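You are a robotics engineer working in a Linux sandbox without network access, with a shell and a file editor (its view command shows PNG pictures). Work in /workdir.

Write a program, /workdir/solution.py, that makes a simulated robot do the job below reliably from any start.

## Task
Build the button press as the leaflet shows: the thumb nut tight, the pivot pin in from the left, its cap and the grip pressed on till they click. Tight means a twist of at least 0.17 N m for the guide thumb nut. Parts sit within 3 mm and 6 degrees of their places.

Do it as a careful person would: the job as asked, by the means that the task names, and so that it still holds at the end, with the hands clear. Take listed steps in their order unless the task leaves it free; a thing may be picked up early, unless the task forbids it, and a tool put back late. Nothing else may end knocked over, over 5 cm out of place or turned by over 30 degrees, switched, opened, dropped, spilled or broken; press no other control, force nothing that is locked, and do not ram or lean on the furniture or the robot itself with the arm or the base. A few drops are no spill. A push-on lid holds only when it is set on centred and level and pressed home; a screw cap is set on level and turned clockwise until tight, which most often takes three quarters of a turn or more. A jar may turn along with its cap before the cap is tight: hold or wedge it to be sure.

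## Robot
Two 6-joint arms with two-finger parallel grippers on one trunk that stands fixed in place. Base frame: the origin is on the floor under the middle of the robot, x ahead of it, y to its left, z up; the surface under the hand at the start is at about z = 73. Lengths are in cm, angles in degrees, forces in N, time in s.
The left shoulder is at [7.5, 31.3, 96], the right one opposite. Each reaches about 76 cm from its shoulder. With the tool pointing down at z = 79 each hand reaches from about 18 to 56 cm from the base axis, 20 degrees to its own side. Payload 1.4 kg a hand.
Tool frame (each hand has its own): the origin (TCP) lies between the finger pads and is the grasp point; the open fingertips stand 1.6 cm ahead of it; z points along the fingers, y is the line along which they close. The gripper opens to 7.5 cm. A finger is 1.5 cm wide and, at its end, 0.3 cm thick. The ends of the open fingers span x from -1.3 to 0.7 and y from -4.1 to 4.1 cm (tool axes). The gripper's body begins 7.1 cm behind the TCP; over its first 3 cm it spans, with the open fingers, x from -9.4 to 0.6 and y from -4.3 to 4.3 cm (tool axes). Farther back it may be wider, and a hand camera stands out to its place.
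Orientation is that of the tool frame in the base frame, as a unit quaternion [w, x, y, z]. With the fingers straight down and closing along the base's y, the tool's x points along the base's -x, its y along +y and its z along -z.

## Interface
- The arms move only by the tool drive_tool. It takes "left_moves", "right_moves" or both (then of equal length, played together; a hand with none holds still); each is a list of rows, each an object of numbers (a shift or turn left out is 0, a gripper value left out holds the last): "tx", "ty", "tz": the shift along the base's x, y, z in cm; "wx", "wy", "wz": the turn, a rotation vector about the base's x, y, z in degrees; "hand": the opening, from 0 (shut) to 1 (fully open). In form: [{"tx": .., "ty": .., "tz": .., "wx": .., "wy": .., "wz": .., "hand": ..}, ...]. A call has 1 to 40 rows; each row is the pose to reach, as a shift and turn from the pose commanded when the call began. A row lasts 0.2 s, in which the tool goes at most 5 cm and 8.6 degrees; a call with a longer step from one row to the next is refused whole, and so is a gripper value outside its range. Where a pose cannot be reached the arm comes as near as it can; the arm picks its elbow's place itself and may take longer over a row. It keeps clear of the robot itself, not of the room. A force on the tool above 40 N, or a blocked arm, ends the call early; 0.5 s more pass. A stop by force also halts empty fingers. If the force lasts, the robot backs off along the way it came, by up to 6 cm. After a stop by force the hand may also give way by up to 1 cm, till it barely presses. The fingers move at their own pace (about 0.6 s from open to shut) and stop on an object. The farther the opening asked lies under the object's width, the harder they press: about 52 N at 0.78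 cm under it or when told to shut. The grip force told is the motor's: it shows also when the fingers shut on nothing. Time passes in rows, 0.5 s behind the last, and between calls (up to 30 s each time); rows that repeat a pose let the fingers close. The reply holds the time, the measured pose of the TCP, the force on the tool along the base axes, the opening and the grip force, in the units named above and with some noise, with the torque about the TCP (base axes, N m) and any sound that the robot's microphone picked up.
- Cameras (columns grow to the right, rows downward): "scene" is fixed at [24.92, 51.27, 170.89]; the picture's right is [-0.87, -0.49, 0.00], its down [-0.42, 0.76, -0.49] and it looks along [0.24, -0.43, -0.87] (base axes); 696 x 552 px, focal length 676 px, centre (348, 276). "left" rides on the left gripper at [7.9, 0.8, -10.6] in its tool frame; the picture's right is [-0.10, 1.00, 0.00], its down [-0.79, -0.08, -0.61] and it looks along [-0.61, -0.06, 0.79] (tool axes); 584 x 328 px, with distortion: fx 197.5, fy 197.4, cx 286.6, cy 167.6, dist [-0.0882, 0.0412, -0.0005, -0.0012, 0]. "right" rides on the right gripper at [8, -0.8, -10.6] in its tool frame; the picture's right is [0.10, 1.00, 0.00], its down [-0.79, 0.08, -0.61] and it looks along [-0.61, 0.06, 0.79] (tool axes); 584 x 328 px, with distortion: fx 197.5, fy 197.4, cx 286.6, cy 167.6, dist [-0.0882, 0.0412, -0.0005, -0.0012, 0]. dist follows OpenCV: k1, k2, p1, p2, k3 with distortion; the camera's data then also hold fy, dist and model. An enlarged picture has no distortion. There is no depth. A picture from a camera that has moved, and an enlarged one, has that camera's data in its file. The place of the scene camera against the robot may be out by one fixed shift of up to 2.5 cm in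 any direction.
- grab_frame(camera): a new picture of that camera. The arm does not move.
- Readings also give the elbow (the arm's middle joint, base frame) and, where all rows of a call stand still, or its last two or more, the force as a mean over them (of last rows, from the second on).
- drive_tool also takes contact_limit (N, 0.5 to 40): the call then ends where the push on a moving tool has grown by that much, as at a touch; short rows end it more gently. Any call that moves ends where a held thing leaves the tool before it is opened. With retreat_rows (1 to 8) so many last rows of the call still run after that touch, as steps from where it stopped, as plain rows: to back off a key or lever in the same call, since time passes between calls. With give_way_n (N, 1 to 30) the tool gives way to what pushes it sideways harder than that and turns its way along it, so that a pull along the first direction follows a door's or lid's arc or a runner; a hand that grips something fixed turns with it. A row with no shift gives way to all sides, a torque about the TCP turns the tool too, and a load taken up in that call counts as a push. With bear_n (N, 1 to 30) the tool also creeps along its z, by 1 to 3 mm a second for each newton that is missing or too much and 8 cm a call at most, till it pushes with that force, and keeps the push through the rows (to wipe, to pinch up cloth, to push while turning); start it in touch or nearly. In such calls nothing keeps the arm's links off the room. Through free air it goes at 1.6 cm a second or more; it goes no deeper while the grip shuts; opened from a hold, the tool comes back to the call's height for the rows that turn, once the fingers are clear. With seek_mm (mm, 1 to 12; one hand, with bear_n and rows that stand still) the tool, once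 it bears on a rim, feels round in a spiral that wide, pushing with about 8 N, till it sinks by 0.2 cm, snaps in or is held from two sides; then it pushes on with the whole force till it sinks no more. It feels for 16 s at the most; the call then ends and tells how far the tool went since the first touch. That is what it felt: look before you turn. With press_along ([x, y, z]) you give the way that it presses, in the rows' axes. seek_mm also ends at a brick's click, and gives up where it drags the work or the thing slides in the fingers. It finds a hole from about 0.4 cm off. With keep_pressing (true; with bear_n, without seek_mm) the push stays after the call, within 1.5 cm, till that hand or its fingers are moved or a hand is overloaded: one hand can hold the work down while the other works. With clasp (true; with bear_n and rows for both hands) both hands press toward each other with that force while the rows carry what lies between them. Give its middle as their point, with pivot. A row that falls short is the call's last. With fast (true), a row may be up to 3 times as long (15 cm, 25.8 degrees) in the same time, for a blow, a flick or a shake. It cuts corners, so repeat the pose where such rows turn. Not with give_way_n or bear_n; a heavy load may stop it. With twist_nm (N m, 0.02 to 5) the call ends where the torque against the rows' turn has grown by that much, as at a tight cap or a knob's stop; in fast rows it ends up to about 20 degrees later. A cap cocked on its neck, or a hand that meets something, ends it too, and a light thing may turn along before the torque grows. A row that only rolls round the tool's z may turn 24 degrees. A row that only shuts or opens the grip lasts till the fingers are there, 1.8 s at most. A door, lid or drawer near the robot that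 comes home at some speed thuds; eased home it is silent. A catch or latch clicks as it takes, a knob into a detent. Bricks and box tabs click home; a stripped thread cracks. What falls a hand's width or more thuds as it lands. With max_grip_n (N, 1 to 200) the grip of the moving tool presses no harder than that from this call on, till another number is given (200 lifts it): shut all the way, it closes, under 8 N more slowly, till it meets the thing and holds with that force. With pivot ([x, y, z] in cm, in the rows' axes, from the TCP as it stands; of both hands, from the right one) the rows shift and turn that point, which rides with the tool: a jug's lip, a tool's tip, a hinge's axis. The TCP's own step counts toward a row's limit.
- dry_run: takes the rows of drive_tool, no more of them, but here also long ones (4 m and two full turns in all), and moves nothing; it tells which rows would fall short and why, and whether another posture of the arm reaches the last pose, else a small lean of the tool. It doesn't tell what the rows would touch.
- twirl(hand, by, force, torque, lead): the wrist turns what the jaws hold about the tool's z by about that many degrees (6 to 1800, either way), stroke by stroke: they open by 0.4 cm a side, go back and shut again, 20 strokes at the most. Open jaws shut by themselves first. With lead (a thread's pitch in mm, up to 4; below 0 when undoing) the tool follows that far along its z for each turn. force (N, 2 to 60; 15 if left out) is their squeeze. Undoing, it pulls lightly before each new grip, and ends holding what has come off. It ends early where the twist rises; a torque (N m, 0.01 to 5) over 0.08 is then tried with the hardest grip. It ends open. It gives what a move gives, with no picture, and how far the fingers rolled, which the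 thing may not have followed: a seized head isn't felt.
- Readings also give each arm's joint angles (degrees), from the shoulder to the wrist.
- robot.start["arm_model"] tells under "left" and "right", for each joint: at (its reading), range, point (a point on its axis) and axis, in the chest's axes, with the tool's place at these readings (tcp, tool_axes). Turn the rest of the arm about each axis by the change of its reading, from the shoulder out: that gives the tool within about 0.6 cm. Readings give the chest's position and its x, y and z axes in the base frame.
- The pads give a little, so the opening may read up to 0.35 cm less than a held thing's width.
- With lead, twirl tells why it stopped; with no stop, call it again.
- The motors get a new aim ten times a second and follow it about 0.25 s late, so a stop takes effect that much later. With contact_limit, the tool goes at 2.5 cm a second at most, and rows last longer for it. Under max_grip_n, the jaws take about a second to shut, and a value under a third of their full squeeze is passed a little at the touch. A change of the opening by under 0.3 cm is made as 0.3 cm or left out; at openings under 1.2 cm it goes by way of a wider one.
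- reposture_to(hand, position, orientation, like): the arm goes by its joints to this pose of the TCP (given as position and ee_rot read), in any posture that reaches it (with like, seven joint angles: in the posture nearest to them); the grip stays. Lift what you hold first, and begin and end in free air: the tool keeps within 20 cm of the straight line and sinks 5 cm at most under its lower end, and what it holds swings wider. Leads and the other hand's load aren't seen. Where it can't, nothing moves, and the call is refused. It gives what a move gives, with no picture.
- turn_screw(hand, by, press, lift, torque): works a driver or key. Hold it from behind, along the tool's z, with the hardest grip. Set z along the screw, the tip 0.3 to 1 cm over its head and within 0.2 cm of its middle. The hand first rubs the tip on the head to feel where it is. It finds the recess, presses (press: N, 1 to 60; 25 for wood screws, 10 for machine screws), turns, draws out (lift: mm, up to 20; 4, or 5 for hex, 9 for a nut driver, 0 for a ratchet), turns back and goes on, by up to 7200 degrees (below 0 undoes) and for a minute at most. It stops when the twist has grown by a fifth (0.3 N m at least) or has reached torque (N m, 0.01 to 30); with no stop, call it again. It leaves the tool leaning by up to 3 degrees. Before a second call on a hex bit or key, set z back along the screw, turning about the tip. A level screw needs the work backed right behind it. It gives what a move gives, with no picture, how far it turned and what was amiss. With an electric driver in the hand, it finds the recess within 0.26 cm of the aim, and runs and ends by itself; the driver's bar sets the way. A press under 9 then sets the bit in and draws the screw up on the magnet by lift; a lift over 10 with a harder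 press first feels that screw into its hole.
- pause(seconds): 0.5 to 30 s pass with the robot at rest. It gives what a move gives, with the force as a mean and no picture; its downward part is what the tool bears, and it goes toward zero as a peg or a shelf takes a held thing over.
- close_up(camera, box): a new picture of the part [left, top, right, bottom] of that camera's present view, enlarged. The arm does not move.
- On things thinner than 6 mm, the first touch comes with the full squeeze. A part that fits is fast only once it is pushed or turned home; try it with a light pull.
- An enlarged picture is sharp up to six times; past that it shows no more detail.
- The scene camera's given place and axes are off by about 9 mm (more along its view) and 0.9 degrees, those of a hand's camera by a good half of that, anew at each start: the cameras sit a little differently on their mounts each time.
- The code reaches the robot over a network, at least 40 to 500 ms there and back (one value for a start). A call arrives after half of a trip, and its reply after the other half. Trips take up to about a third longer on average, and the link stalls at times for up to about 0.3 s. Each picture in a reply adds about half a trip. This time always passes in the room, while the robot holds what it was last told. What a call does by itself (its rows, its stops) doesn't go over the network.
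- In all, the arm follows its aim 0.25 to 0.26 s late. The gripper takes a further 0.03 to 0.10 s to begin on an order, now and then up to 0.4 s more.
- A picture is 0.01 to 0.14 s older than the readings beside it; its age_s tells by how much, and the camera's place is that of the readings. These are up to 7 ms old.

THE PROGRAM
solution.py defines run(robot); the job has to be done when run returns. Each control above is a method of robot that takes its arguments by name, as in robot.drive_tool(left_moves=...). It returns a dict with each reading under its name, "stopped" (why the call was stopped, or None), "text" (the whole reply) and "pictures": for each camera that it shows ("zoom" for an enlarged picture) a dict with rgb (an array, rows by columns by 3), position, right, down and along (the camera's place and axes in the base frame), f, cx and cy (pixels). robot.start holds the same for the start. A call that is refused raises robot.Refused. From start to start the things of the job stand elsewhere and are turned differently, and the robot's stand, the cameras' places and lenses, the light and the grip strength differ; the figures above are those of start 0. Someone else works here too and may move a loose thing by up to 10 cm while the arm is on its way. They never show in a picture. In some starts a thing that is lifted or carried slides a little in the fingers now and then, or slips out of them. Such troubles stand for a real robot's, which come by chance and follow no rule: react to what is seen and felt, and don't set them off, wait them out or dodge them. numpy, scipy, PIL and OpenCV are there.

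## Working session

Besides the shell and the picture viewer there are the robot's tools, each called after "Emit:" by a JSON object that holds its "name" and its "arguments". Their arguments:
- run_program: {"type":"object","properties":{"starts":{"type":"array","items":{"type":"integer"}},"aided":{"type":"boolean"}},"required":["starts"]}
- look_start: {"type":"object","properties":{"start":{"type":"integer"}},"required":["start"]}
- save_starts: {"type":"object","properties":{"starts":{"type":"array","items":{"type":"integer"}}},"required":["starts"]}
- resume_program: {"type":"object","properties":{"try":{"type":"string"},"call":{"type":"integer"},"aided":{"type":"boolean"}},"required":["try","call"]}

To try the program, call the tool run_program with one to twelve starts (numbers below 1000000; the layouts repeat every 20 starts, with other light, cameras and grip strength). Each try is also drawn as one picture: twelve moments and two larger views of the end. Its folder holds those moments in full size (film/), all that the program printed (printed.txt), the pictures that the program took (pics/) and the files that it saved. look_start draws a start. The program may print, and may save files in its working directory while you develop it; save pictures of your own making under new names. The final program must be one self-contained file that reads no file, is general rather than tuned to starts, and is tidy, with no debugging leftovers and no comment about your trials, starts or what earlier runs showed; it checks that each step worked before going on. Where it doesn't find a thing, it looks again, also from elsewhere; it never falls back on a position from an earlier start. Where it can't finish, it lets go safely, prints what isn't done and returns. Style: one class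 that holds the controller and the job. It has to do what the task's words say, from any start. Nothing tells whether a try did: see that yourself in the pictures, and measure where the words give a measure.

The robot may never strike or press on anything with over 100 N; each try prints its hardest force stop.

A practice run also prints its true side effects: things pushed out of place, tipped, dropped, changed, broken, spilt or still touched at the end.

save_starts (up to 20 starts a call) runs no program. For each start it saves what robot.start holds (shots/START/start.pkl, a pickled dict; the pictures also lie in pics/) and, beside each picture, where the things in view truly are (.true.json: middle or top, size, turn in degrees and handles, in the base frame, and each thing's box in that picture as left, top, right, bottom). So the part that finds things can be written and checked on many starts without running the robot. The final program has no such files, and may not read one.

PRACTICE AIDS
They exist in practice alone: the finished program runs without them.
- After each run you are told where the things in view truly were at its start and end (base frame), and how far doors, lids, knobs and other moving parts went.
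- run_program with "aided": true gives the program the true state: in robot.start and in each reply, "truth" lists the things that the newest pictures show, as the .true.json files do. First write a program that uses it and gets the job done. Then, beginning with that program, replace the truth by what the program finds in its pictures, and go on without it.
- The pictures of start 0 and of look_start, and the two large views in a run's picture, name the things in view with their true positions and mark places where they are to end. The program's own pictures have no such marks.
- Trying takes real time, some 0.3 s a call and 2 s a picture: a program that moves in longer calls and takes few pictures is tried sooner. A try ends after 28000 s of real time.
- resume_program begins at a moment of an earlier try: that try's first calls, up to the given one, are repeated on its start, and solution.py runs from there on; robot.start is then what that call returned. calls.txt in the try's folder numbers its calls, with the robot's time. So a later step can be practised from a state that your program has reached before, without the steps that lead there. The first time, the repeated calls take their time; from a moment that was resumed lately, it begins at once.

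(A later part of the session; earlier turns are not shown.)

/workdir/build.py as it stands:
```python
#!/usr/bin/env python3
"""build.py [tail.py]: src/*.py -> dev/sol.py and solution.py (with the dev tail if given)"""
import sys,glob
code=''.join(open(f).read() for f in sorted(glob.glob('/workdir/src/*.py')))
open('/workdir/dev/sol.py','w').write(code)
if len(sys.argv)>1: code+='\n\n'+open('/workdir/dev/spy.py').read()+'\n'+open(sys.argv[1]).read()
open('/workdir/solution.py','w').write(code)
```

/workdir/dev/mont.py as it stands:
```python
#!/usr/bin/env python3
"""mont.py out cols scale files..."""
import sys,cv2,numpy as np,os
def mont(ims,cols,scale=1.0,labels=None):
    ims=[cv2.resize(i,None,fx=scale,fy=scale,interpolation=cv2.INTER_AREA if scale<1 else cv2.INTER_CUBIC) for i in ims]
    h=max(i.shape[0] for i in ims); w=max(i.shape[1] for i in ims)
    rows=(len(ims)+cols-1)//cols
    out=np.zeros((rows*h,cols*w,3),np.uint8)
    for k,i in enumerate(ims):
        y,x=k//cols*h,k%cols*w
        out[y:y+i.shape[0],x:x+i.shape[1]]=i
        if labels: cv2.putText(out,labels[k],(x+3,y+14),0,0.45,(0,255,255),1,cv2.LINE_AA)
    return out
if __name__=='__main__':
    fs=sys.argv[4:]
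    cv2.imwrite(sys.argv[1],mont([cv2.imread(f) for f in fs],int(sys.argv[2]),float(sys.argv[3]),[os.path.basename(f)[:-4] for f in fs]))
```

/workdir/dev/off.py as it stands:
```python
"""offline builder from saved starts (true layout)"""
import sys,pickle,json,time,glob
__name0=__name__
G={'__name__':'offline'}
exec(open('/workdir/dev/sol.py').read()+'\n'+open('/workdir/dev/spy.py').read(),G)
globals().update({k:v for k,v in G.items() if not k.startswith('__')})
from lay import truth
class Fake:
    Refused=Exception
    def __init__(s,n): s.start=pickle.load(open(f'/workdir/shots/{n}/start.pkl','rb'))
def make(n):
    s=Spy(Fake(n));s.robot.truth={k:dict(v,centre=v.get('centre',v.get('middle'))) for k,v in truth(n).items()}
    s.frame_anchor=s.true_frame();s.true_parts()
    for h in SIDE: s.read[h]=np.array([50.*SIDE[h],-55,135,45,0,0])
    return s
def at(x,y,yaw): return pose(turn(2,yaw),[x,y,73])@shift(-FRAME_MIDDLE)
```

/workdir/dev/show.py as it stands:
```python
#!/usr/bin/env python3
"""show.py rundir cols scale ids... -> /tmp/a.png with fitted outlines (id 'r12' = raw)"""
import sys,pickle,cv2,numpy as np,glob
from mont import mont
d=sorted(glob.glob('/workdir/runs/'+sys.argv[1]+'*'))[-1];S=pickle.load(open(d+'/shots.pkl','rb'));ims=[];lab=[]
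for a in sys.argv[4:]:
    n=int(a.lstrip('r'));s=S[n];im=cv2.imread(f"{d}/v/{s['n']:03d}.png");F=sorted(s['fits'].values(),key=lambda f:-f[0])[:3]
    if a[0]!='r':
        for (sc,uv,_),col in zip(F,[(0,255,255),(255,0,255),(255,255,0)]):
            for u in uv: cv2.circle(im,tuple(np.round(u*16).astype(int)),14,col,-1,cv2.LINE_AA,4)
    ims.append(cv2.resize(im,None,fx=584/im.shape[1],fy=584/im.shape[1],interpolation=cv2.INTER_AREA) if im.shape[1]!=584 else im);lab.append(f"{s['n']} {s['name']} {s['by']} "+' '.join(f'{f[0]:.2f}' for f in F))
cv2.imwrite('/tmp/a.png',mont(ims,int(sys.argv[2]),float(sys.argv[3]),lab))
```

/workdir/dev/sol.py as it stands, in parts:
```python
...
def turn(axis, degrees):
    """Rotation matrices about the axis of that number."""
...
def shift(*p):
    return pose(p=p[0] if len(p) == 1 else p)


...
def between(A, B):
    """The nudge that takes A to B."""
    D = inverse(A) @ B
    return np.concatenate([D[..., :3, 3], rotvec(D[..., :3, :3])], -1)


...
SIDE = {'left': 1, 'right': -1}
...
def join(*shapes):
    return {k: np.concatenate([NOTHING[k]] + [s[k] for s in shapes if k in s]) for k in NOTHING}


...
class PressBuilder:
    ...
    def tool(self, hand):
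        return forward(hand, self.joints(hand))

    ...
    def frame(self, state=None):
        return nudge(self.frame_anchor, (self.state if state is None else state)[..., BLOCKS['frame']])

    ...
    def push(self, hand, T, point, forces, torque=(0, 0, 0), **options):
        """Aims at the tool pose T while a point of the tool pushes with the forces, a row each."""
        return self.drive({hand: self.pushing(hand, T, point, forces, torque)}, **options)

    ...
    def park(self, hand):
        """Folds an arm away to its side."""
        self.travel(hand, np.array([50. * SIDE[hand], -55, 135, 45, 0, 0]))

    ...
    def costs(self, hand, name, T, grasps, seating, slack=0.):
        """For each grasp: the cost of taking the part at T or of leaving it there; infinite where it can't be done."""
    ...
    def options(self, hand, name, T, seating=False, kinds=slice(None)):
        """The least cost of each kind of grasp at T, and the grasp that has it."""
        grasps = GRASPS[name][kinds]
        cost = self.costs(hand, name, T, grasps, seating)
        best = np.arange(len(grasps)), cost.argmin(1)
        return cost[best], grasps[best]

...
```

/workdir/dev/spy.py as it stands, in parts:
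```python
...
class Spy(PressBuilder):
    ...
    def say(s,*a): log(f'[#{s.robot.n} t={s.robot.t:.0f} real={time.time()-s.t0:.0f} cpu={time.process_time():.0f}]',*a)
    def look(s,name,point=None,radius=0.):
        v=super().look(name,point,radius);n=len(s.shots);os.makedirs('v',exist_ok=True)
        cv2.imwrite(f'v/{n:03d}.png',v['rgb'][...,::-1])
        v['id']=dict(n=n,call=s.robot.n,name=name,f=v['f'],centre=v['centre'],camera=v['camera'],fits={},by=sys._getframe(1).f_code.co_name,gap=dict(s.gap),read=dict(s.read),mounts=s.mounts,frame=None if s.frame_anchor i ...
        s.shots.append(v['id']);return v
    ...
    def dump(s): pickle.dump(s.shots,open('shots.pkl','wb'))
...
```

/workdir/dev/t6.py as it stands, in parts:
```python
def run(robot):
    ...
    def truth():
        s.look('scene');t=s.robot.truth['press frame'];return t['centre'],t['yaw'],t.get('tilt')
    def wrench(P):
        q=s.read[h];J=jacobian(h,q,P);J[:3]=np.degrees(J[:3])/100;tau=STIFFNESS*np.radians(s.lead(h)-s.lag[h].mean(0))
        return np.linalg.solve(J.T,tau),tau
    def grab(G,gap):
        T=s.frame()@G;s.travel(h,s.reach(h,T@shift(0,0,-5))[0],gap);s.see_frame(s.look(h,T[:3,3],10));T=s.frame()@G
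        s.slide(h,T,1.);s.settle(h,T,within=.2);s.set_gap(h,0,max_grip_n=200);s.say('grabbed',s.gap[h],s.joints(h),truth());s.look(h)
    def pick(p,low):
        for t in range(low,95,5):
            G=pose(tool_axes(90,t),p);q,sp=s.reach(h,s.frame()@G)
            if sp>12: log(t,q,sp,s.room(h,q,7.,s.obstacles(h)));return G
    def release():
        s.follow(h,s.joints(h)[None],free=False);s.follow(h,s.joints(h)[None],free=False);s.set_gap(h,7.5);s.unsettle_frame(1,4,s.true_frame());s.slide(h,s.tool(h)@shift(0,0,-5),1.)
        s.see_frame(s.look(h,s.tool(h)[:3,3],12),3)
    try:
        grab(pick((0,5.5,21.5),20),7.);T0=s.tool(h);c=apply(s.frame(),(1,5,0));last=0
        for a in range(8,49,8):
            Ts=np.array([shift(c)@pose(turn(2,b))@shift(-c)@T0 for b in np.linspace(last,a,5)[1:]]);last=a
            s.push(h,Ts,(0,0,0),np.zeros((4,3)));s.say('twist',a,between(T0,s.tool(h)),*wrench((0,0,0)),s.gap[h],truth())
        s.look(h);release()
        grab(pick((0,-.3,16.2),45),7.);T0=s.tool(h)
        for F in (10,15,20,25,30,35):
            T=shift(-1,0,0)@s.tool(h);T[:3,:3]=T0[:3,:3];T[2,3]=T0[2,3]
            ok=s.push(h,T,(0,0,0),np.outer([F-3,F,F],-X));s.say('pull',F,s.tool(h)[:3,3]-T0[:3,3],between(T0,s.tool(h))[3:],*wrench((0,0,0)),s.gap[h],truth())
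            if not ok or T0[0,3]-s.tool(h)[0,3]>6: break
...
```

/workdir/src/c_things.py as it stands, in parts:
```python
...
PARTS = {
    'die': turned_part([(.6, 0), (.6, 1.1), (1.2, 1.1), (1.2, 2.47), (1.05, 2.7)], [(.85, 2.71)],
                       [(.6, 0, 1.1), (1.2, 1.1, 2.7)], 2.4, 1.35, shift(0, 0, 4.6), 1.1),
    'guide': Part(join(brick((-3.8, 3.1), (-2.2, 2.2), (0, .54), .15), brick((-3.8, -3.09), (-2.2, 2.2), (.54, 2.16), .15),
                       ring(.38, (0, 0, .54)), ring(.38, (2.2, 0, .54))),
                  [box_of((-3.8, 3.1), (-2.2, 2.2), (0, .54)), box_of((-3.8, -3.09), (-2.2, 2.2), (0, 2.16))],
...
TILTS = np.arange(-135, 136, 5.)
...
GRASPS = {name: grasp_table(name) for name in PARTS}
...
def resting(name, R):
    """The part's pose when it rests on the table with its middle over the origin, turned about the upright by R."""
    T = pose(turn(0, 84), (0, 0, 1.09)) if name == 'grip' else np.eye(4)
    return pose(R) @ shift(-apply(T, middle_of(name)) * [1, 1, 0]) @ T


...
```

```bash
cd /workdir; for d in runs/020*; do echo == $d; grep -vE 'CHECK|frame ok|loose True|held True' $d/log.txt | cut -c1-170; done
```

```text
== runs/020_start12
   v8 right frame FAILED 0.29 [0. 0. 0. 0. 0. 0.]
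[#29 t=67 real=36 cpu=8] plan die left 40 [33. -2.]
[#39 t=86 real=45 cpu=9] take left die True gap 2.27 [-18.  30. 118.  -7.  -2.  -2.]
[#46 t=101 real=55 cpu=9] plan die right 35 None
   settle 0.160 in 3
[#59 t=125 real=66 cpu=9] take right die True gap 2.27 [  27.   37.  121.   14.   34. -107.]
   v22 held False 0.00 [0. 0. 0.] [0. 0. 0.]
   settle 0.095 in 3
   #67 enter [0.01 0.09 1.59] -> [ 0.06 -0.02  0.02 -1.33 -0.64 -0.1 ] [-0.  -0.8 -1.2]
[#72 t=151 real=84 cpu=10] done die (array([-0.07, -0.08,  5.9 ]), 0, -168.0)
[#72 t=151 real=84 cpu=10] plan guide right 35 [ 36.74 -58.24]
[#86 t=172 real=94 cpu=11] take right guide True gap 4.38 [  3.  62.  66.  27. -24. -37.]
[#93 t=189 real=106 cpu=11] plan guide right 25 None
   settle 0.046 in 3
[#106 t=210 real=116 cpu=12] take right guide True gap 4.38 [-54.  51.  91.  42.  25. -82.]
   settle 0.094 in 3
   #114 enter [0.09 0.   2.71] -> [ 0.1   0.08  2.53  0.4   0.86 -0.28] [ 0.2  1.1 -6. ]
   #122 enter [-0.09 -0.06  2.66] -> [ 0.09 -0.09  2.48 -0.61  0.04 -0.25] [ 1.3  1.6 -5.7]
   #128 enter [ 0.09 -0.03  2.64] -> [ 0.47 -0.1   1.08 -0.27 -1.9  -0.45] [-0.6  0.3 -1. ]
   #129 lower [ 0.47 -0.1   1.08] -> [ 0.53 -0.13  0.54 -0.26 -1.67 -0.61] [ 0.7  1.6 -3.3]
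   #130 lower [ 0.53 -0.13  0.54] -> [ 0.34  0.02  0.14  0.09  0.31 -0.93] [-0.8  0.  -3.3]
   #131 lower [0.34 0.02 0.14] -> [ 0.21  0.05  0.17  0.24  0.33 -1.15] [-1.2 -0.2 -3. ]
[#136 t=264 real=176 cpu=13] done guide (array([6.22, 0.03, 6.8 ]), 0, -92.0)
[#136 t=264 real=176 cpu=13] plan bush right 45 None
   settle 0.308 in 3
[#151 t=288 real=189 cpu=14] take right bush True gap 2.66 [ 40.  33. 121. -16.  14.  13.]
   #163 enter [-0.03  0.01  3.45] -> [-0.17 -0.21  1.19 -0.91  0.87  0.44] [-2.7 -1.3  1.2]
   #164 lower [-0.17 -0.21  1.19] -> [-0.12 -0.17  1.1  -0.37  0.23  0.25] [ 1.3  0.2 -4.3]
   #165 lower [-0.12 -0.17  1.1 ] -> [-0.04 -0.2   1.13  0.43 -0.7  -0.08] [-0.2  0.4 -3.8]
   #166 lower [-0.04 -0.2   1.13] -> [-0.08 -0.2   1.14  0.76 -0.73 -0.28] [-0.6  0.3 -3.6]
[#171 t=325 real=229 cpu=14] done bush (array([-0.08,  0.02, 16.5 ]), 0, 104.0)
[#171 t=325 real=229 cpu=15] plan spring left 40 [37.  2.]
[#182 t=350 real=240 cpu=15] take left spring True gap 2.13 [-18.  65.  58.  45. -38. -68.]
[#190 t=373 real=255 cpu=16] plan spring left 45 [37. -2.]
[#201 t=389 real=264 cpu=16] take left spring True gap 2.1 [-35.  30. 132. -23. -22. -24.]
[#208 t=405 real=277 cpu=16] plan spring right 40 None
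   settle 0.115 in 3
[#222 t=430 real=290 cpu=17] take right spring True gap 2.1 [ 40.  32. 126. -15.  12.  14.]
   settle 0.252 in 4
   settle 0.072 in 4
   #238 put [-0.07  0.02  0.39] -> [-0.19 -0.17  0.16 -0.15  0.08  0.03] [ 1.9  1.1 -3.5]
[#243 t=454 real=314 cpu=18] done spring (array([ 0.23, -0.28, 19.5 ]), 0, -109.0)
[#243 t=454 real=314 cpu=18] plan ram left 65 None
   v68 ram loose False 0.28 [0. 0. 0.]
[#247 t=468 real=321 cpu=18] take left ram False gap 4.58 [ -6.  32. 124. -41.   4.   2.]
[#248 t=468 real=322 cpu=18] plan ram left 65 None
   v70 ram loose False 0.24 [0. 0. 0.]
[#251 t=475 real=325 cpu=18] take left ram False gap 4.58 [ -6.  32. 124. -41.   4.   2.]
[#252 t=475 real=326 cpu=18] plan ram left 65 None
   v72 ram loose False 0.22 [0. 0. 0.]
[#255 t=482 real=329 cpu=19] take left ram False gap 4.58 [ -6.  32. 124. -40.   4.   2.]
[#256 t=482 real=329 cpu=19] plan ram left 65 None
   v74 ram loose False 0.15 [0. 0. 0.]
[#259 t=490 real=333 cpu=19] take left ram False gap 4.58 [ -6.  32. 124. -41.   4.   2.]
[#260 t=490 real=334 cpu=19] plan ram left 65 None
   v76 ram loose False 0.29 [0. 0. 0.]
[#263 t=497 real=337 cpu=19] take left ram False gap 4.58 [ -6.  32. 124. -40.   4.   2.]
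[#264 t=497 real=338 cpu=19] plan ram left 65 None
   v78 ram loose False 0.26 [0. 0. 0.]
[#267 t=504 real=341 cpu=20] take left ram False gap 4.58 [ -6.  32. 124. -41.   4.   2.]
[#268 t=504 real=342 cpu=20] plan ram left 65 None
   v80 ram loose False 0.26 [0. 0. 0.]
[#271 t=512 real=345 cpu=20] take left ram False gap 4.58 [ -6.  32. 124. -41.   4.   2.]
[#272 t=512 real=346 cpu=20] TROUBLE the ram could not be taken
[#272 t=512 real=346 cpu=20] plan lever right 35 None
   settle 0.334 in 3
   settle 0.114 in 3
[#288 t=537 real=359 cpu=21] take right lever True gap 1.57 [-16.  42. 102.  47.  34. 106.]
   v85 right frame FAILED 0.73 [0. 0. 0. 0. 0. 0.]
   settle 0.176 in 4
   settle 0.334 in 4
   #306 enter [ 0.24 -0.18  2.51] -> [ 0.16 -1.29  0.23 -3.84 -1.38  0.47] [ 0.7  0.  -1.6]
   v90 right frame FAILED 0.73 [0. 0. 0. 0. 0. 0.]
   settle 0.029 in 3
   settle 0.117 in 3
   #320 enter [-0.1  -0.06  2.91] -> [-0.01 -0.55  0.26 -2.49 -0.38  0.3 ] [-1.3 -0.6 -0.2]
   #321 lower [-0.01 -0.55  0.26] -> [-0.08 -0.12  0.11 -0.24  0.17  0.05] [ 0.2  0.  -2.6]
   ! #324 drive_tool None ['heard: thud']
   ! #325 drive_tool None ['heard: thud, thud, thud, thud']
[#326 t=586 real=424 cpu=22] done lever (array([ -8.41, -15.23,   1.  ]), 90, -39.0)
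== runs/020_start18
   v6 left frame FAILED 0.25 [0. 0. 0. 0. 0. 0.]
   v7 left frame FAILED 0.20 [0. 0. 0. 0. 0. 0.]
   v8 left frame FAILED 0.18 [0. 0. 0. 0. 0. 0.]
   v9 left frame FAILED 0.21 [0. 0. 0. 0. 0. 0.]
   v10 left frame FAILED 0.18 [0. 0. 0. 0. 0. 0.]
   v11 left frame FAILED 0.21 [0. 0. 0. 0. 0. 0.]
== runs/020_start8
[#27 t=69 real=35 cpu=7] plan die left 0 [37. 22.]
[#38 t=92 real=46 cpu=7] take left die True gap 2.26 [  -8.   55.   68.   59.    1. -101.]
[#45 t=110 real=57 cpu=8] plan die left 40 None
[#55 t=130 real=67 cpu=8] take left die True gap 2.26 [ 13.  31. 139.   4. -39. 101.]
   v21 held False 0.00 [0. 0. 0.] [0. 0. 0.]
   settle 0.270 in 4
   v23 held False 0.00 [0. 0. 0.] [0. 0. 0.]
   settle 0.084 in 3
   #70 enter [0.08 0.01 1.69] -> [-0.21 -0.05  0.1   0.86 -0.54 -0.44] [-0.   1.  -1.7]
[#75 t=162 real=89 cpu=9] done die (array([0.05, 0.05, 5.9 ]), 0, -30.0)
[#75 t=162 real=89 cpu=9] TROUBLE no way to bring the guide to its place
[#75 t=162 real=89 cpu=9] plan bush left 45 None
   settle 0.276 in 3
[#88 t=188 real=101 cpu=9] take left bush True gap 2.67 [-11.  64.  62.  10.   8.   8.]
   #99 enter [ 0.03 -0.08  3.5 ] -> [-0.15  0.07  2.2   0.84  0.19  0.14] [-2.   0.6 -0.5]
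   #100 lower [-0.15  0.07  2.2 ] -> [-0.15  0.05  1.22  0.72 -0.34  0.17] [-0.8 -0.1 -2. ]
   #101 lower [-0.15  0.05  1.22] -> [-0.08  0.06  0.88  0.9  -0.48  0.11] [-3.   1.2  1.3]
[#106 t=223 real=130 cpu=10] done bush (array([ 0.05, -0.05, 16.5 ]), 0, 36.0)
[#106 t=223 real=130 cpu=10] plan spring left 35 None
[#115 t=243 real=139 cpu=11] take left spring True gap 2.12 [ 10.  11. 156. -21.  12.  17.]
   settle 0.297 in 4
   settle 0.031 in 3
   #130 put [ 0.   -0.    0.49] -> [-0.02  0.03  0.22  0.28 -0.33 -0.05] [ 0.1 -0.1 -1.8]
[#135 t=273 real=162 cpu=12] done spring (array([ 0.25,  0.15, 19.5 ]), 0, -94.0)
[#135 t=273 real=162 cpu=12] plan ram left 40 None
[#147 t=293 real=172 cpu=12] take left ram True gap 2.49 [  9.   8. 136.  -3.   2.   1.]
   settle 0.205 in 4
   settle 0.179 in 4
   #163 enter [-0.01  0.16  9.33] -> [-2.55  0.27  6.35 -0.05  5.48  0.36] [-0.3 -0.4  1.4]
   ! #164 drive_tool None ['heard: thud']
   settle 0.059 in 3
   settle 0.063 in 4
   #177 enter [-0.06  0.02  9.54] -> [-1.91 -1.02  6.54 -1.37  4.68 -0.52] [ 0.5  0.3 -0.2]
   settle 0.281 in 4
   settle 0.197 in 4
   #192 enter [ 0.    0.09 10.06] -> [-1.83 -0.26  6.99 -0.67  4.41 -0.16] [ 1.1 -0.8 -2.9]
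   #200 enter [-0.03  0.01  9.84] -> [-1.9   0.45  6.94 -0.14  4.49  0.51] [ 0.6 -0.9 -2.2]
   settle 0.142 in 4
   settle 0.101 in 3
   #214 enter [-0.1   0.01  9.52] -> [-1.4  -0.82  7.08 -0.96  3.78 -0.48] [ 0.8 -0.2 -2.2]
   settle 0.353 in 4
   #225 enter [ 0.24  0.   10.28] -> [-0.62 -0.15  7.09 -0.23  2.15 -0.08] [-0.9  0.5 -0.3]
   #226 lower [-0.62 -0.15  7.09] -> [-0.3  -0.2  -0.73  0.03  0.78 -0.11] [-0.4  0.1 -2.2]
[#231 t=417 real=275 cpu=15] done ram (array([ 0.05, -0.05, 14.3 ]), 0, 76.0)
[#231 t=417 real=275 cpu=15] TROUBLE no way to bring the lever to its place
```

```bash
cd /workdir/dev; cat > /tmp/map.py <<'EOF'
import sys;sys.path.insert(0,'/workdir/dev')
from off import *
s=make(8);s.loose={};s.frame_anchor=at(70,40,-90)
TAKE={}
for name in PARTS:
    best=np.inf
    for p in ((38,-30),(45,-30),(52,-30),(60,-30)):
        for a in (range(0,360,30) if name in('guide','lever','grip') else [0]):
            best=np.minimum(best,s.options('right',name,shift(*p,73+(1.2 if name=='pin' else 0))@resting(name,turn(2,a)))[0])
    TAKE[name]=best;tl=np.repeat(TILTS,len(best)//len(TILTS))
    if len(sys.argv)<2: print(name,' '.join(f'{t:.0f}:{c:.1f}' for t,c in zip(tl,best) if 0.15<c<9),'| ok',tl[best<.15].min(),tl[best<.15].max())
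def longest(ok):
    r=b=0
    for o in np.r_[ok,ok]: r=r+1 if o else 0;b=max(b,r)
    return b*10
def score(x,y,yaw):
    s.frame_anchor=at(x,y,yaw);s.seated={};out=[]
    for name in PARTS:
        k=np.flatnonzero(np.isfinite(TAKE[name]));T=s.frame()@PARTS[name].seat
        hands={'pin':['left'],'cap':['right']}.get(name,SIDE)
        out.append(min((s.options(h,name,T,True,k)[0]+TAKE[name][k]).min() for h in hands))
        if name=='nut': run=max(longest(row<1.5) for h in SIDE for row in s.costs(h,name,T,GRASPS[name][k[::2]],True))
        s.seated[name]=PARTS[name].seat
    return np.array(out),run
if len(sys.argv)>1:
  for yaw in map(int,sys.argv[1:]):
    print('yaw',yaw)
    for x in (52,49,46,43,40):
        row=[]
        for y in (10,4,-2,-8,-14,-20):
            c,run=score(x,y,yaw);i=c.argmax();row.append(f'{list(PARTS)[i][:4]:>4}{min(c[i],9.9):4.1f}/{min(c.sum(),9.9):3.1f}/{run:3d}')
        print(x,' '.join(row),flush=True)
EOF
python /tmp/map.py; (python /tmp/map.py -135 -120 -105 > /tmp/m1 & python /tmp/map.py -90 -75 -60 > /tmp/m2; wait; cat /tmp/m1 /tmp/m2); python show.py 020_start12 4 0.7 68 r70 85 90
```

```text
die -45:0.3 55:0.8 | ok -40.0 50.0
guide -40:0.3 -40:0.4 50:0.3 50:0.3 | ok -35.0 45.0
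nut -45:1.4 | ok -40.0 50.0
bush -50:0.6 | ok -45.0 55.0
spring -45:1.5 | ok -40.0 50.0
ram -80:0.8 -75:0.2 -70:0.2 -65:0.2 -60:0.2 -55:0.2 80:0.2 | ok -50.0 75.0
lever -40:0.2 -40:0.2 | ok -35.0 50.0
pin -70:0.6 -65:0.2 -60:0.2 -55:0.2 | ok -50.0 70.0
cap -40:0.4 50:0.3 | ok -35.0 45.0
grip -125:0.5 40:1.4 135:0.6 | ok -120.0 130.0
yaw -135
52 guid 9.9/9.9/ 60 guid 9.9/9.9/ 40  die 1.5/3.0/100  die 9.9/9.9/130  die 9.9/9.9/130  die 9.9/9.9/130
49 guid 9.9/9.9/ 70 guid 9.9/9.9/ 60  die 1.9/2.9/110  die 9.9/9.9/130  die 9.9/9.9/130  pin 9.9/9.9/130
46 guid 1.0/1.7/ 70 guid 2.1/2.7/ 80  die 1.3/2.2/120  die 9.9/9.9/130  die 9.9/9.9/130  pin 9.9/9.9/130
43 guid 0.3/0.8/ 80 guid 1.1/1.7/100  die 0.8/1.7/120  die 9.9/9.9/130  die 2.9/4.7/130  pin 9.9/9.9/130
40  pin 0.2/0.6/ 70 guid 0.7/1.2/ 80  die 0.8/1.7/ 80  die 3.7/5.2/ 70  die 1.9/3.6/ 60  pin 3.6/5.3/ 80
yaw -120
52 guid 9.9/9.9/ 40 guid 9.9/9.9/ 50  die 2.1/3.1/100  die 9.9/9.9/130  die 9.9/9.9/120  die 9.9/9.9/110
49 guid 9.9/9.9/ 50 guid 2.7/3.2/ 90  die 2.6/3.5/120  die 9.9/9.9/130  die 9.9/9.9/120  pin 9.9/9.9/110
46 guid 3.7/4.3/ 50 guid 1.2/1.7/100  die 2.0/3.0/130  die 9.9/9.9/130  die 3.7/4.8/120  pin 9.9/9.9/110
43 guid 1.4/2.0/ 60 guid 0.7/1.2/110  die 0.9/1.8/130  die 9.9/9.9/130  die 2.5/3.5/120  pin 1.4/3.2/110
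40 guid 0.6/1.0/ 80 guid 0.7/1.1/100 guid 0.7/1.5/100  die 9.9/9.9/ 90  die 1.6/2.6/ 70 guid 0.8/1.9/ 80
yaw -105
52 guid 9.9/9.9/ 20 guid 9.9/9.9/ 70  die 3.1/4.1/100  die 3.2/4.4/110  die 2.1/3.8/110  pin 9.9/9.9/100
49 guid 9.9/9.9/ 30 guid 2.6/3.1/ 80  die 3.1/4.0/110  die 9.9/9.9/110  die 2.2/3.2/110  pin 9.9/9.9/100
46 guid 9.9/9.9/ 50 guid 1.1/1.6/100  die 1.9/2.9/120  die 9.9/9.9/110  die 2.2/3.3/110  pin 1.3/2.2/100
43 guid 3.7/4.2/ 70 guid 0.7/1.2/110  die 1.4/2.4/120  die 3.5/4.5/110  die 1.5/2.6/110  die 0.6/1.3/100
40 guid 2.0/2.5/ 90 guid 0.7/1.2/110 guid 0.7/1.7/110  die 2.8/3.9/110  die 1.7/2.7/ 90  die 0.6/1.0/100
yaw -90
52 guid 9.9/9.9/  0 guid 9.9/9.9/ 70  die 3.9/5.7/ 90  die 0.5/0.9/100  pin 0.4/1.0/ 90  pin 9.9/9.9/ 90
49 guid 9.9/9.9/  0 guid 9.9/9.9/ 80  die 9.9/9.9/100  die 0.6/1.0/100  die 0.4/0.7/ 90  pin 2.0/2.6/ 90
46 guid 9.9/9.9/ 50 guid 1.8/2.5/ 90  die 2.9/4.0/100  die 0.7/1.2/100  die 0.4/0.7/ 90  pin 0.7/1.3/ 90
43 guid 9.9/9.9/ 80 guid 0.9/1.5/100  die 1.6/2.7/110  die 0.9/1.4/100  die 0.4/0.7/ 90  die 0.4/0.8/100
40 guid 2.6/3.1/ 90 guid 0.7/1.4/110  die 1.2/2.3/110  die 1.2/1.8/100  die 0.4/0.7/100  die 0.4/0.7/100
yaw -75
52 guid 9.9/9.9/  0 guid 9.9/9.9/ 50  die 3.9/5.2/ 70  die 0.4/0.8/ 80  die 0.4/0.8/ 80  pin 9.9/9.9/ 70
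49 guid 9.9/9.9/  0 guid 9.9/9.9/ 60  die 2.4/3.8/ 80  die 0.4/0.7/ 90  die 0.4/0.7/ 80  pin 1.2/1.8/ 70
46 guid 9.9/9.9/ 50 guid 9.9/9.9/ 70  die 2.2/3.1/ 90  die 0.4/0.7/ 90  die 0.4/0.6/ 80  pin 0.4/0.9/ 80
43 guid 9.9/9.9/ 60 guid 2.8/5.5/ 80  die 1.0/1.4/ 90  die 0.4/0.7/ 90  die 0.4/0.6/ 90  die 0.4/0.7/ 90
40 guid 9.9/9.9/ 70  die 2.5/4.0/ 90  die 0.5/0.8/100  die 0.4/0.7/ 90  die 0.4/0.6/100  die 0.4/0.6/110
yaw -60
52 guid 9.9/9.9/  0  die 9.9/9.9/ 30  die 3.0/6.2/ 60  die 0.9/1.6/ 70  die 0.6/0.9/ 60  pin 9.9/9.9/ 50
49  die 9.9/9.9/  0  die 9.9/9.9/ 40  die 2.3/3.8/ 60  die 0.4/0.7/ 70  die 0.3/0.6/ 60  pin 0.8/1.6/ 60
46 guid 9.9/9.9/ 20  die 9.9/9.9/ 50  die 2.1/4.0/ 70  die 0.4/0.7/ 70  die 0.3/0.6/ 70  die 0.3/0.8/ 80
43 guid 9.9/9.9/ 40  die 9.9/9.9/ 60 guid 1.8/3.8/ 80  die 0.4/0.6/ 70  die 0.3/0.6/ 80  die 0.3/0.6/ 90
40 guid 9.9/9.9/ 50  die 9.9/9.9/ 70  die 1.6/2.2/ 80  die 0.4/0.6/ 80  die 0.3/0.6/100  die 0.3/0.6/110
```

View /tmp/a.png

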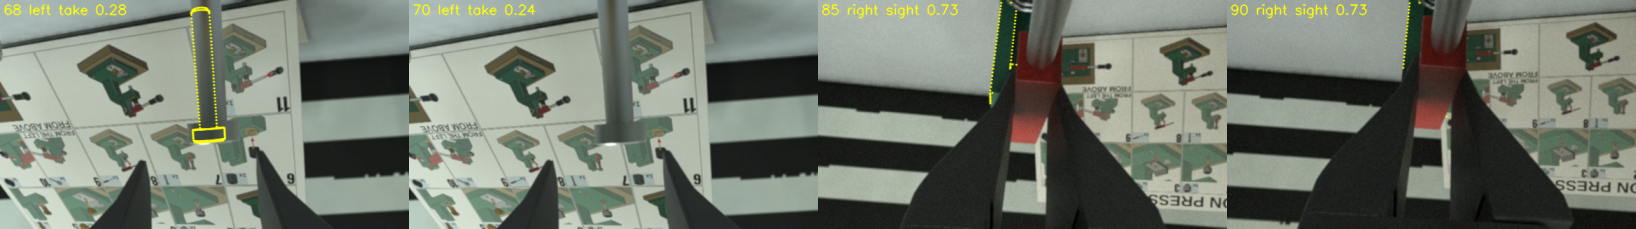

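```bash
cd /workdir; python - <<'EOF'
t=open('dev/t6.py').read()
a=t.index("    try:\n        grab(pick((0,5.5,21.5)")
t=t[:a]+'''    try:
        grab(pick((0,5.5,20.5),20),7.);T0=s.tool(h);W=0
        for F in (8,12,16,20,24,28,32):
            ok=s.push(h,T0,(0,0,0),np.outer([F-2,F,F],Z));s.say('lift',F,s.tool(h)[:3,3]-T0[:3,3],between(T0,s.tool(h))[3:],*wrench((0,0,0)),s.gap[h],truth())
            if not ok or s.tool(h)[2,3]-T0[2,3]>.8: break
        L=F*.55;s.push(h,T0,(0,0,0),np.outer([F-4,L+3,L,L],Z))
        for k in range(1,9):
            Ts=shift(np.outer(k*2-np.array([1.5,1,.5,0]),-Y))@T0
            ok=s.push(h,Ts,(0,0,0),np.array([L*Z-min(3*k,6)*Y]*4));s.say('drag',k*2,s.tool(h)[:3,3]-T0[:3,3],between(T0,s.tool(h))[3:],*wrench((0,0,0)),s.gap[h],truth())
            if not ok: break
        s.look(h);release();s.park(h);s.say(truth())
    finally: s.dump()
'''
open('dev/t6.py','w').write(t)
EOF
python build.py dev/t6.py
```

```text
(no output)
```

Emit:
{"name": "resume_program", "arguments": {"try": "016_start12", "call": 28, "aided": true}}

```text
start 12: the program ran to its end; ended at 114 s after 41 calls; force stops 0; side effects: none; picture: runs/021_start12/film.png
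truly, at the start (base frame, cm): press frame middle [54.0, -9.7, 85.1], turned -91.0 degrees; lower die middle [47.6, 16.0, 76.4], turned -117.0 degrees; guide bush middle [38.1, 2.4, 74.8], turned 161.0 degrees; return spring middle [53.1, 6.9, 74.2], turned -116.0 degrees; press ram middle [59.6, 26.8, 78.0], turned 88.0 degrees; press lever middle [41.1, -35.8, 74.0], turned -2.0 degrees; pivot pin middle [50.1, 20.9, 77.0], turned -117.0 degrees; edge guide middle [59.1, -28.4, 74.1], turned 142.0 degrees; pivot cap middle [42.8, -23.5, 73.8], turned -103.0 degrees; lever grip middle [51.7, -53.9, 74.4], turned -112.0 degrees; guide thumb nut middle [58.4, -36.2, 73.9], turned -70.0 degrees; die block middle [50.1, 20.9, 74.6], turned -117.0 degrees; pink coat button middle [61.2, 53.2, 74.2], turned 146.0 degrees; blue coat button middle [61.3, 57.5, 74.2], turned -82.0 degrees
truly, at the end (base frame, cm): press frame middle [55.5, -21.8, 85.1], turned -90.0 degrees; lower die middle [47.6, 16.0, 76.4], turned -117.0 degrees; guide bush middle [38.1, 2.4, 74.8], turned 161.0 degrees; return spring middle [53.1, 6.9, 74.2], turned -116.0 degrees; press ram middle [59.6, 26.8, 78.0], turned 88.0 degrees; press lever middle [41.1, -35.8, 74.0], turned -2.0 degrees; pivot pin middle [50.1, 20.9, 77.0], turned -117.0 degrees; edge guide middle [59.7, -34.9, 74.1], turned 179.0 degrees; pivot cap middle [42.8, -23.5, 73.8], turned -103.0 degrees; lever grip middle [51.7, -53.9, 74.4], turned -112.0 degrees; guide thumb nut middle [58.4, -37.7, 73.9], turned -76.0 degrees
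```

```bash
cd /workdir; d=$(ls -d runs/* | tail -1); cat $d/log.txt | cut -c1-260
```

```text
35 [ 25.32  44.47  56.77  47.08 -15.35 -23.22] 12.5471000524428 (np.float64(-0.08039970397949207), np.float64(-0.1205995559692381))
   v0 right frame ok 0.53 [ 0.21 -0.17 -0.16 -0.27  0.22 -0.25]
[#35 t=78 real=7 cpu=1] grabbed 3.74 [ 25.07  44.19  57.54  46.58 -15.61 -23.11] ([54.0, -9.7, 85.1], -91.0, 0)
[#38 t=80 real=10 cpu=1] lift 8 [ 0.01  0.09 -0.14] [ 0.02  0.03 -0.  ] [-1.81 -1.28  7.68  0.24 -0.49  0.11] [-0.13 -4.5  -2.67 -0.71 -0.18  0.02] 3.74 ([54.0, -9.7, 85.1], -91.0, 0)
[#40 t=82 real=12 cpu=1] lift 12 [ 0.    0.14 -0.07] [ 0.04 -0.11  0.11] [ 0.26 -0.47 12.35  0.04  0.04  0.06] [-0.23 -6.44 -4.17 -1.06 -0.26  0.04] 3.74 ([54.0, -9.7, 85.1], -91.0, 0)
[#42 t=83 real=14 cpu=1] lift 16 [0.12 0.07 0.11] [-0.11 -0.32  0.35] [-0.82 -0.47 15.65  0.02 -0.26  0.06] [ 0.   -8.42 -5.37 -1.41 -0.38  0.05] 3.74 ([54.0, -9.7, 85.1], -91.0, 0)
   ! #43 drive_tool stopped in row 3 (right hand): the arm was blocked; the commanded pose is now the measured one ['stopped in row 3 (right hand): the arm was blocked; the commanded pose is now the measured one']
[#44 t=86 real=17 cpu=1] lift 20 [-0.01 -0.02  0.13] [-0.1  -0.03  0.11] [-4.16 -2.05 -1.52  0.46 -1.12  0.14] [ 0.02 -0.27  0.33 -0.02 -0.03 -0.03] 3.74 ([54.0, -9.7, 85.1], -91.0, 0)
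[#47 t=89 real=21 cpu=1] drag 2 [ 0.07 -0.67  0.09] [-1.13 -0.05  0.81] [-29.06 -21.04  -1.43   3.62  -8.21   1.52] [-2.91 -7.25 -0.66 -0.87 -0.8   0.41] 3.74 ([53.9, -10.0, 85.2], -90.0, 1)
[#49 t=91 real=24 cpu=1] drag 4 [-0.02 -1.82  0.32] [-3.39  0.04  1.08] [-20.95 -19.43   1.55   2.26  -6.07   0.75] [-4.79 -6.6  -0.9  -0.57 -1.61  0.6 ] 3.74 ([53.8, -10.6, 85.5], -89.0, 4)
[#51 t=93 real=27 cpu=1] drag 6 [ 0.15 -3.27  0.43] [-4.15 -0.3   1.23] [-23.84 -20.79   0.61   2.41  -6.77   0.71] [-5.31 -6.78 -0.52 -0.59 -1.68  0.67] 3.74 ([54.1, -12.0, 85.5], -89.0, 4)
[#53 t=94 real=29 cpu=1] drag 8 [ 0.58 -5.7   0.35] [-3.63 -0.94  1.56] [-21.85 -17.51   2.87   1.69  -5.84   0.57] [-4.78 -6.89 -0.89 -0.52 -1.59  0.66] 3.74 ([54.6, -14.4, 85.5], -90.0, 4)
[#55 t=96 real=32 cpu=1] drag 10 [ 0.88 -7.61  0.39] [-3.34 -1.41  1.97] [-26.91 -18.75   1.45   1.93  -7.04   0.73] [-5.01 -7.27 -0.39 -0.56 -1.5   0.76] 3.74 ([54.9, -16.3, 85.5], -90.0, 4)
[#57 t=98 real=35 cpu=1] drag 12 [ 1.06 -9.8   0.35] [-3.23 -1.83  2.17] [-20.85 -15.31   4.67   1.13  -5.16   0.54] [-4.79 -7.04 -1.15 -0.5  -1.47  0.77] 3.74 ([55.2, -18.5, 85.5], -90.0, 4)
[#59 t=100 real=38 cpu=1] drag 14 [  1.17 -12.17   0.37] [-3.31 -1.97  2.06] [-18.38 -12.02   5.9    0.47  -4.37   0.23] [-4.17 -6.84 -1.52 -0.54 -1.52  0.7 ] 3.74 ([55.4, -20.9, 85.5], -90.0, 4)
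[#61 t=101 real=41 cpu=1] drag 16 [  1.22 -13.97   0.36] [-3.26 -1.94  2.04] [-21.55 -12.75   4.75   0.6   -5.22   0.27] [-4.59 -7.05 -1.23 -0.65 -1.48  0.75] 3.74 ([55.5, -22.6, 85.5], -90.0, 4)
   v16 right frame ok 0.54 [ 1.31  0.95 -0.2  -0.25 -0.31 -1.63]
[#69 t=114 real=50 cpu=2] ([55.5, -21.8, 85.1], -90.0, 0)
```

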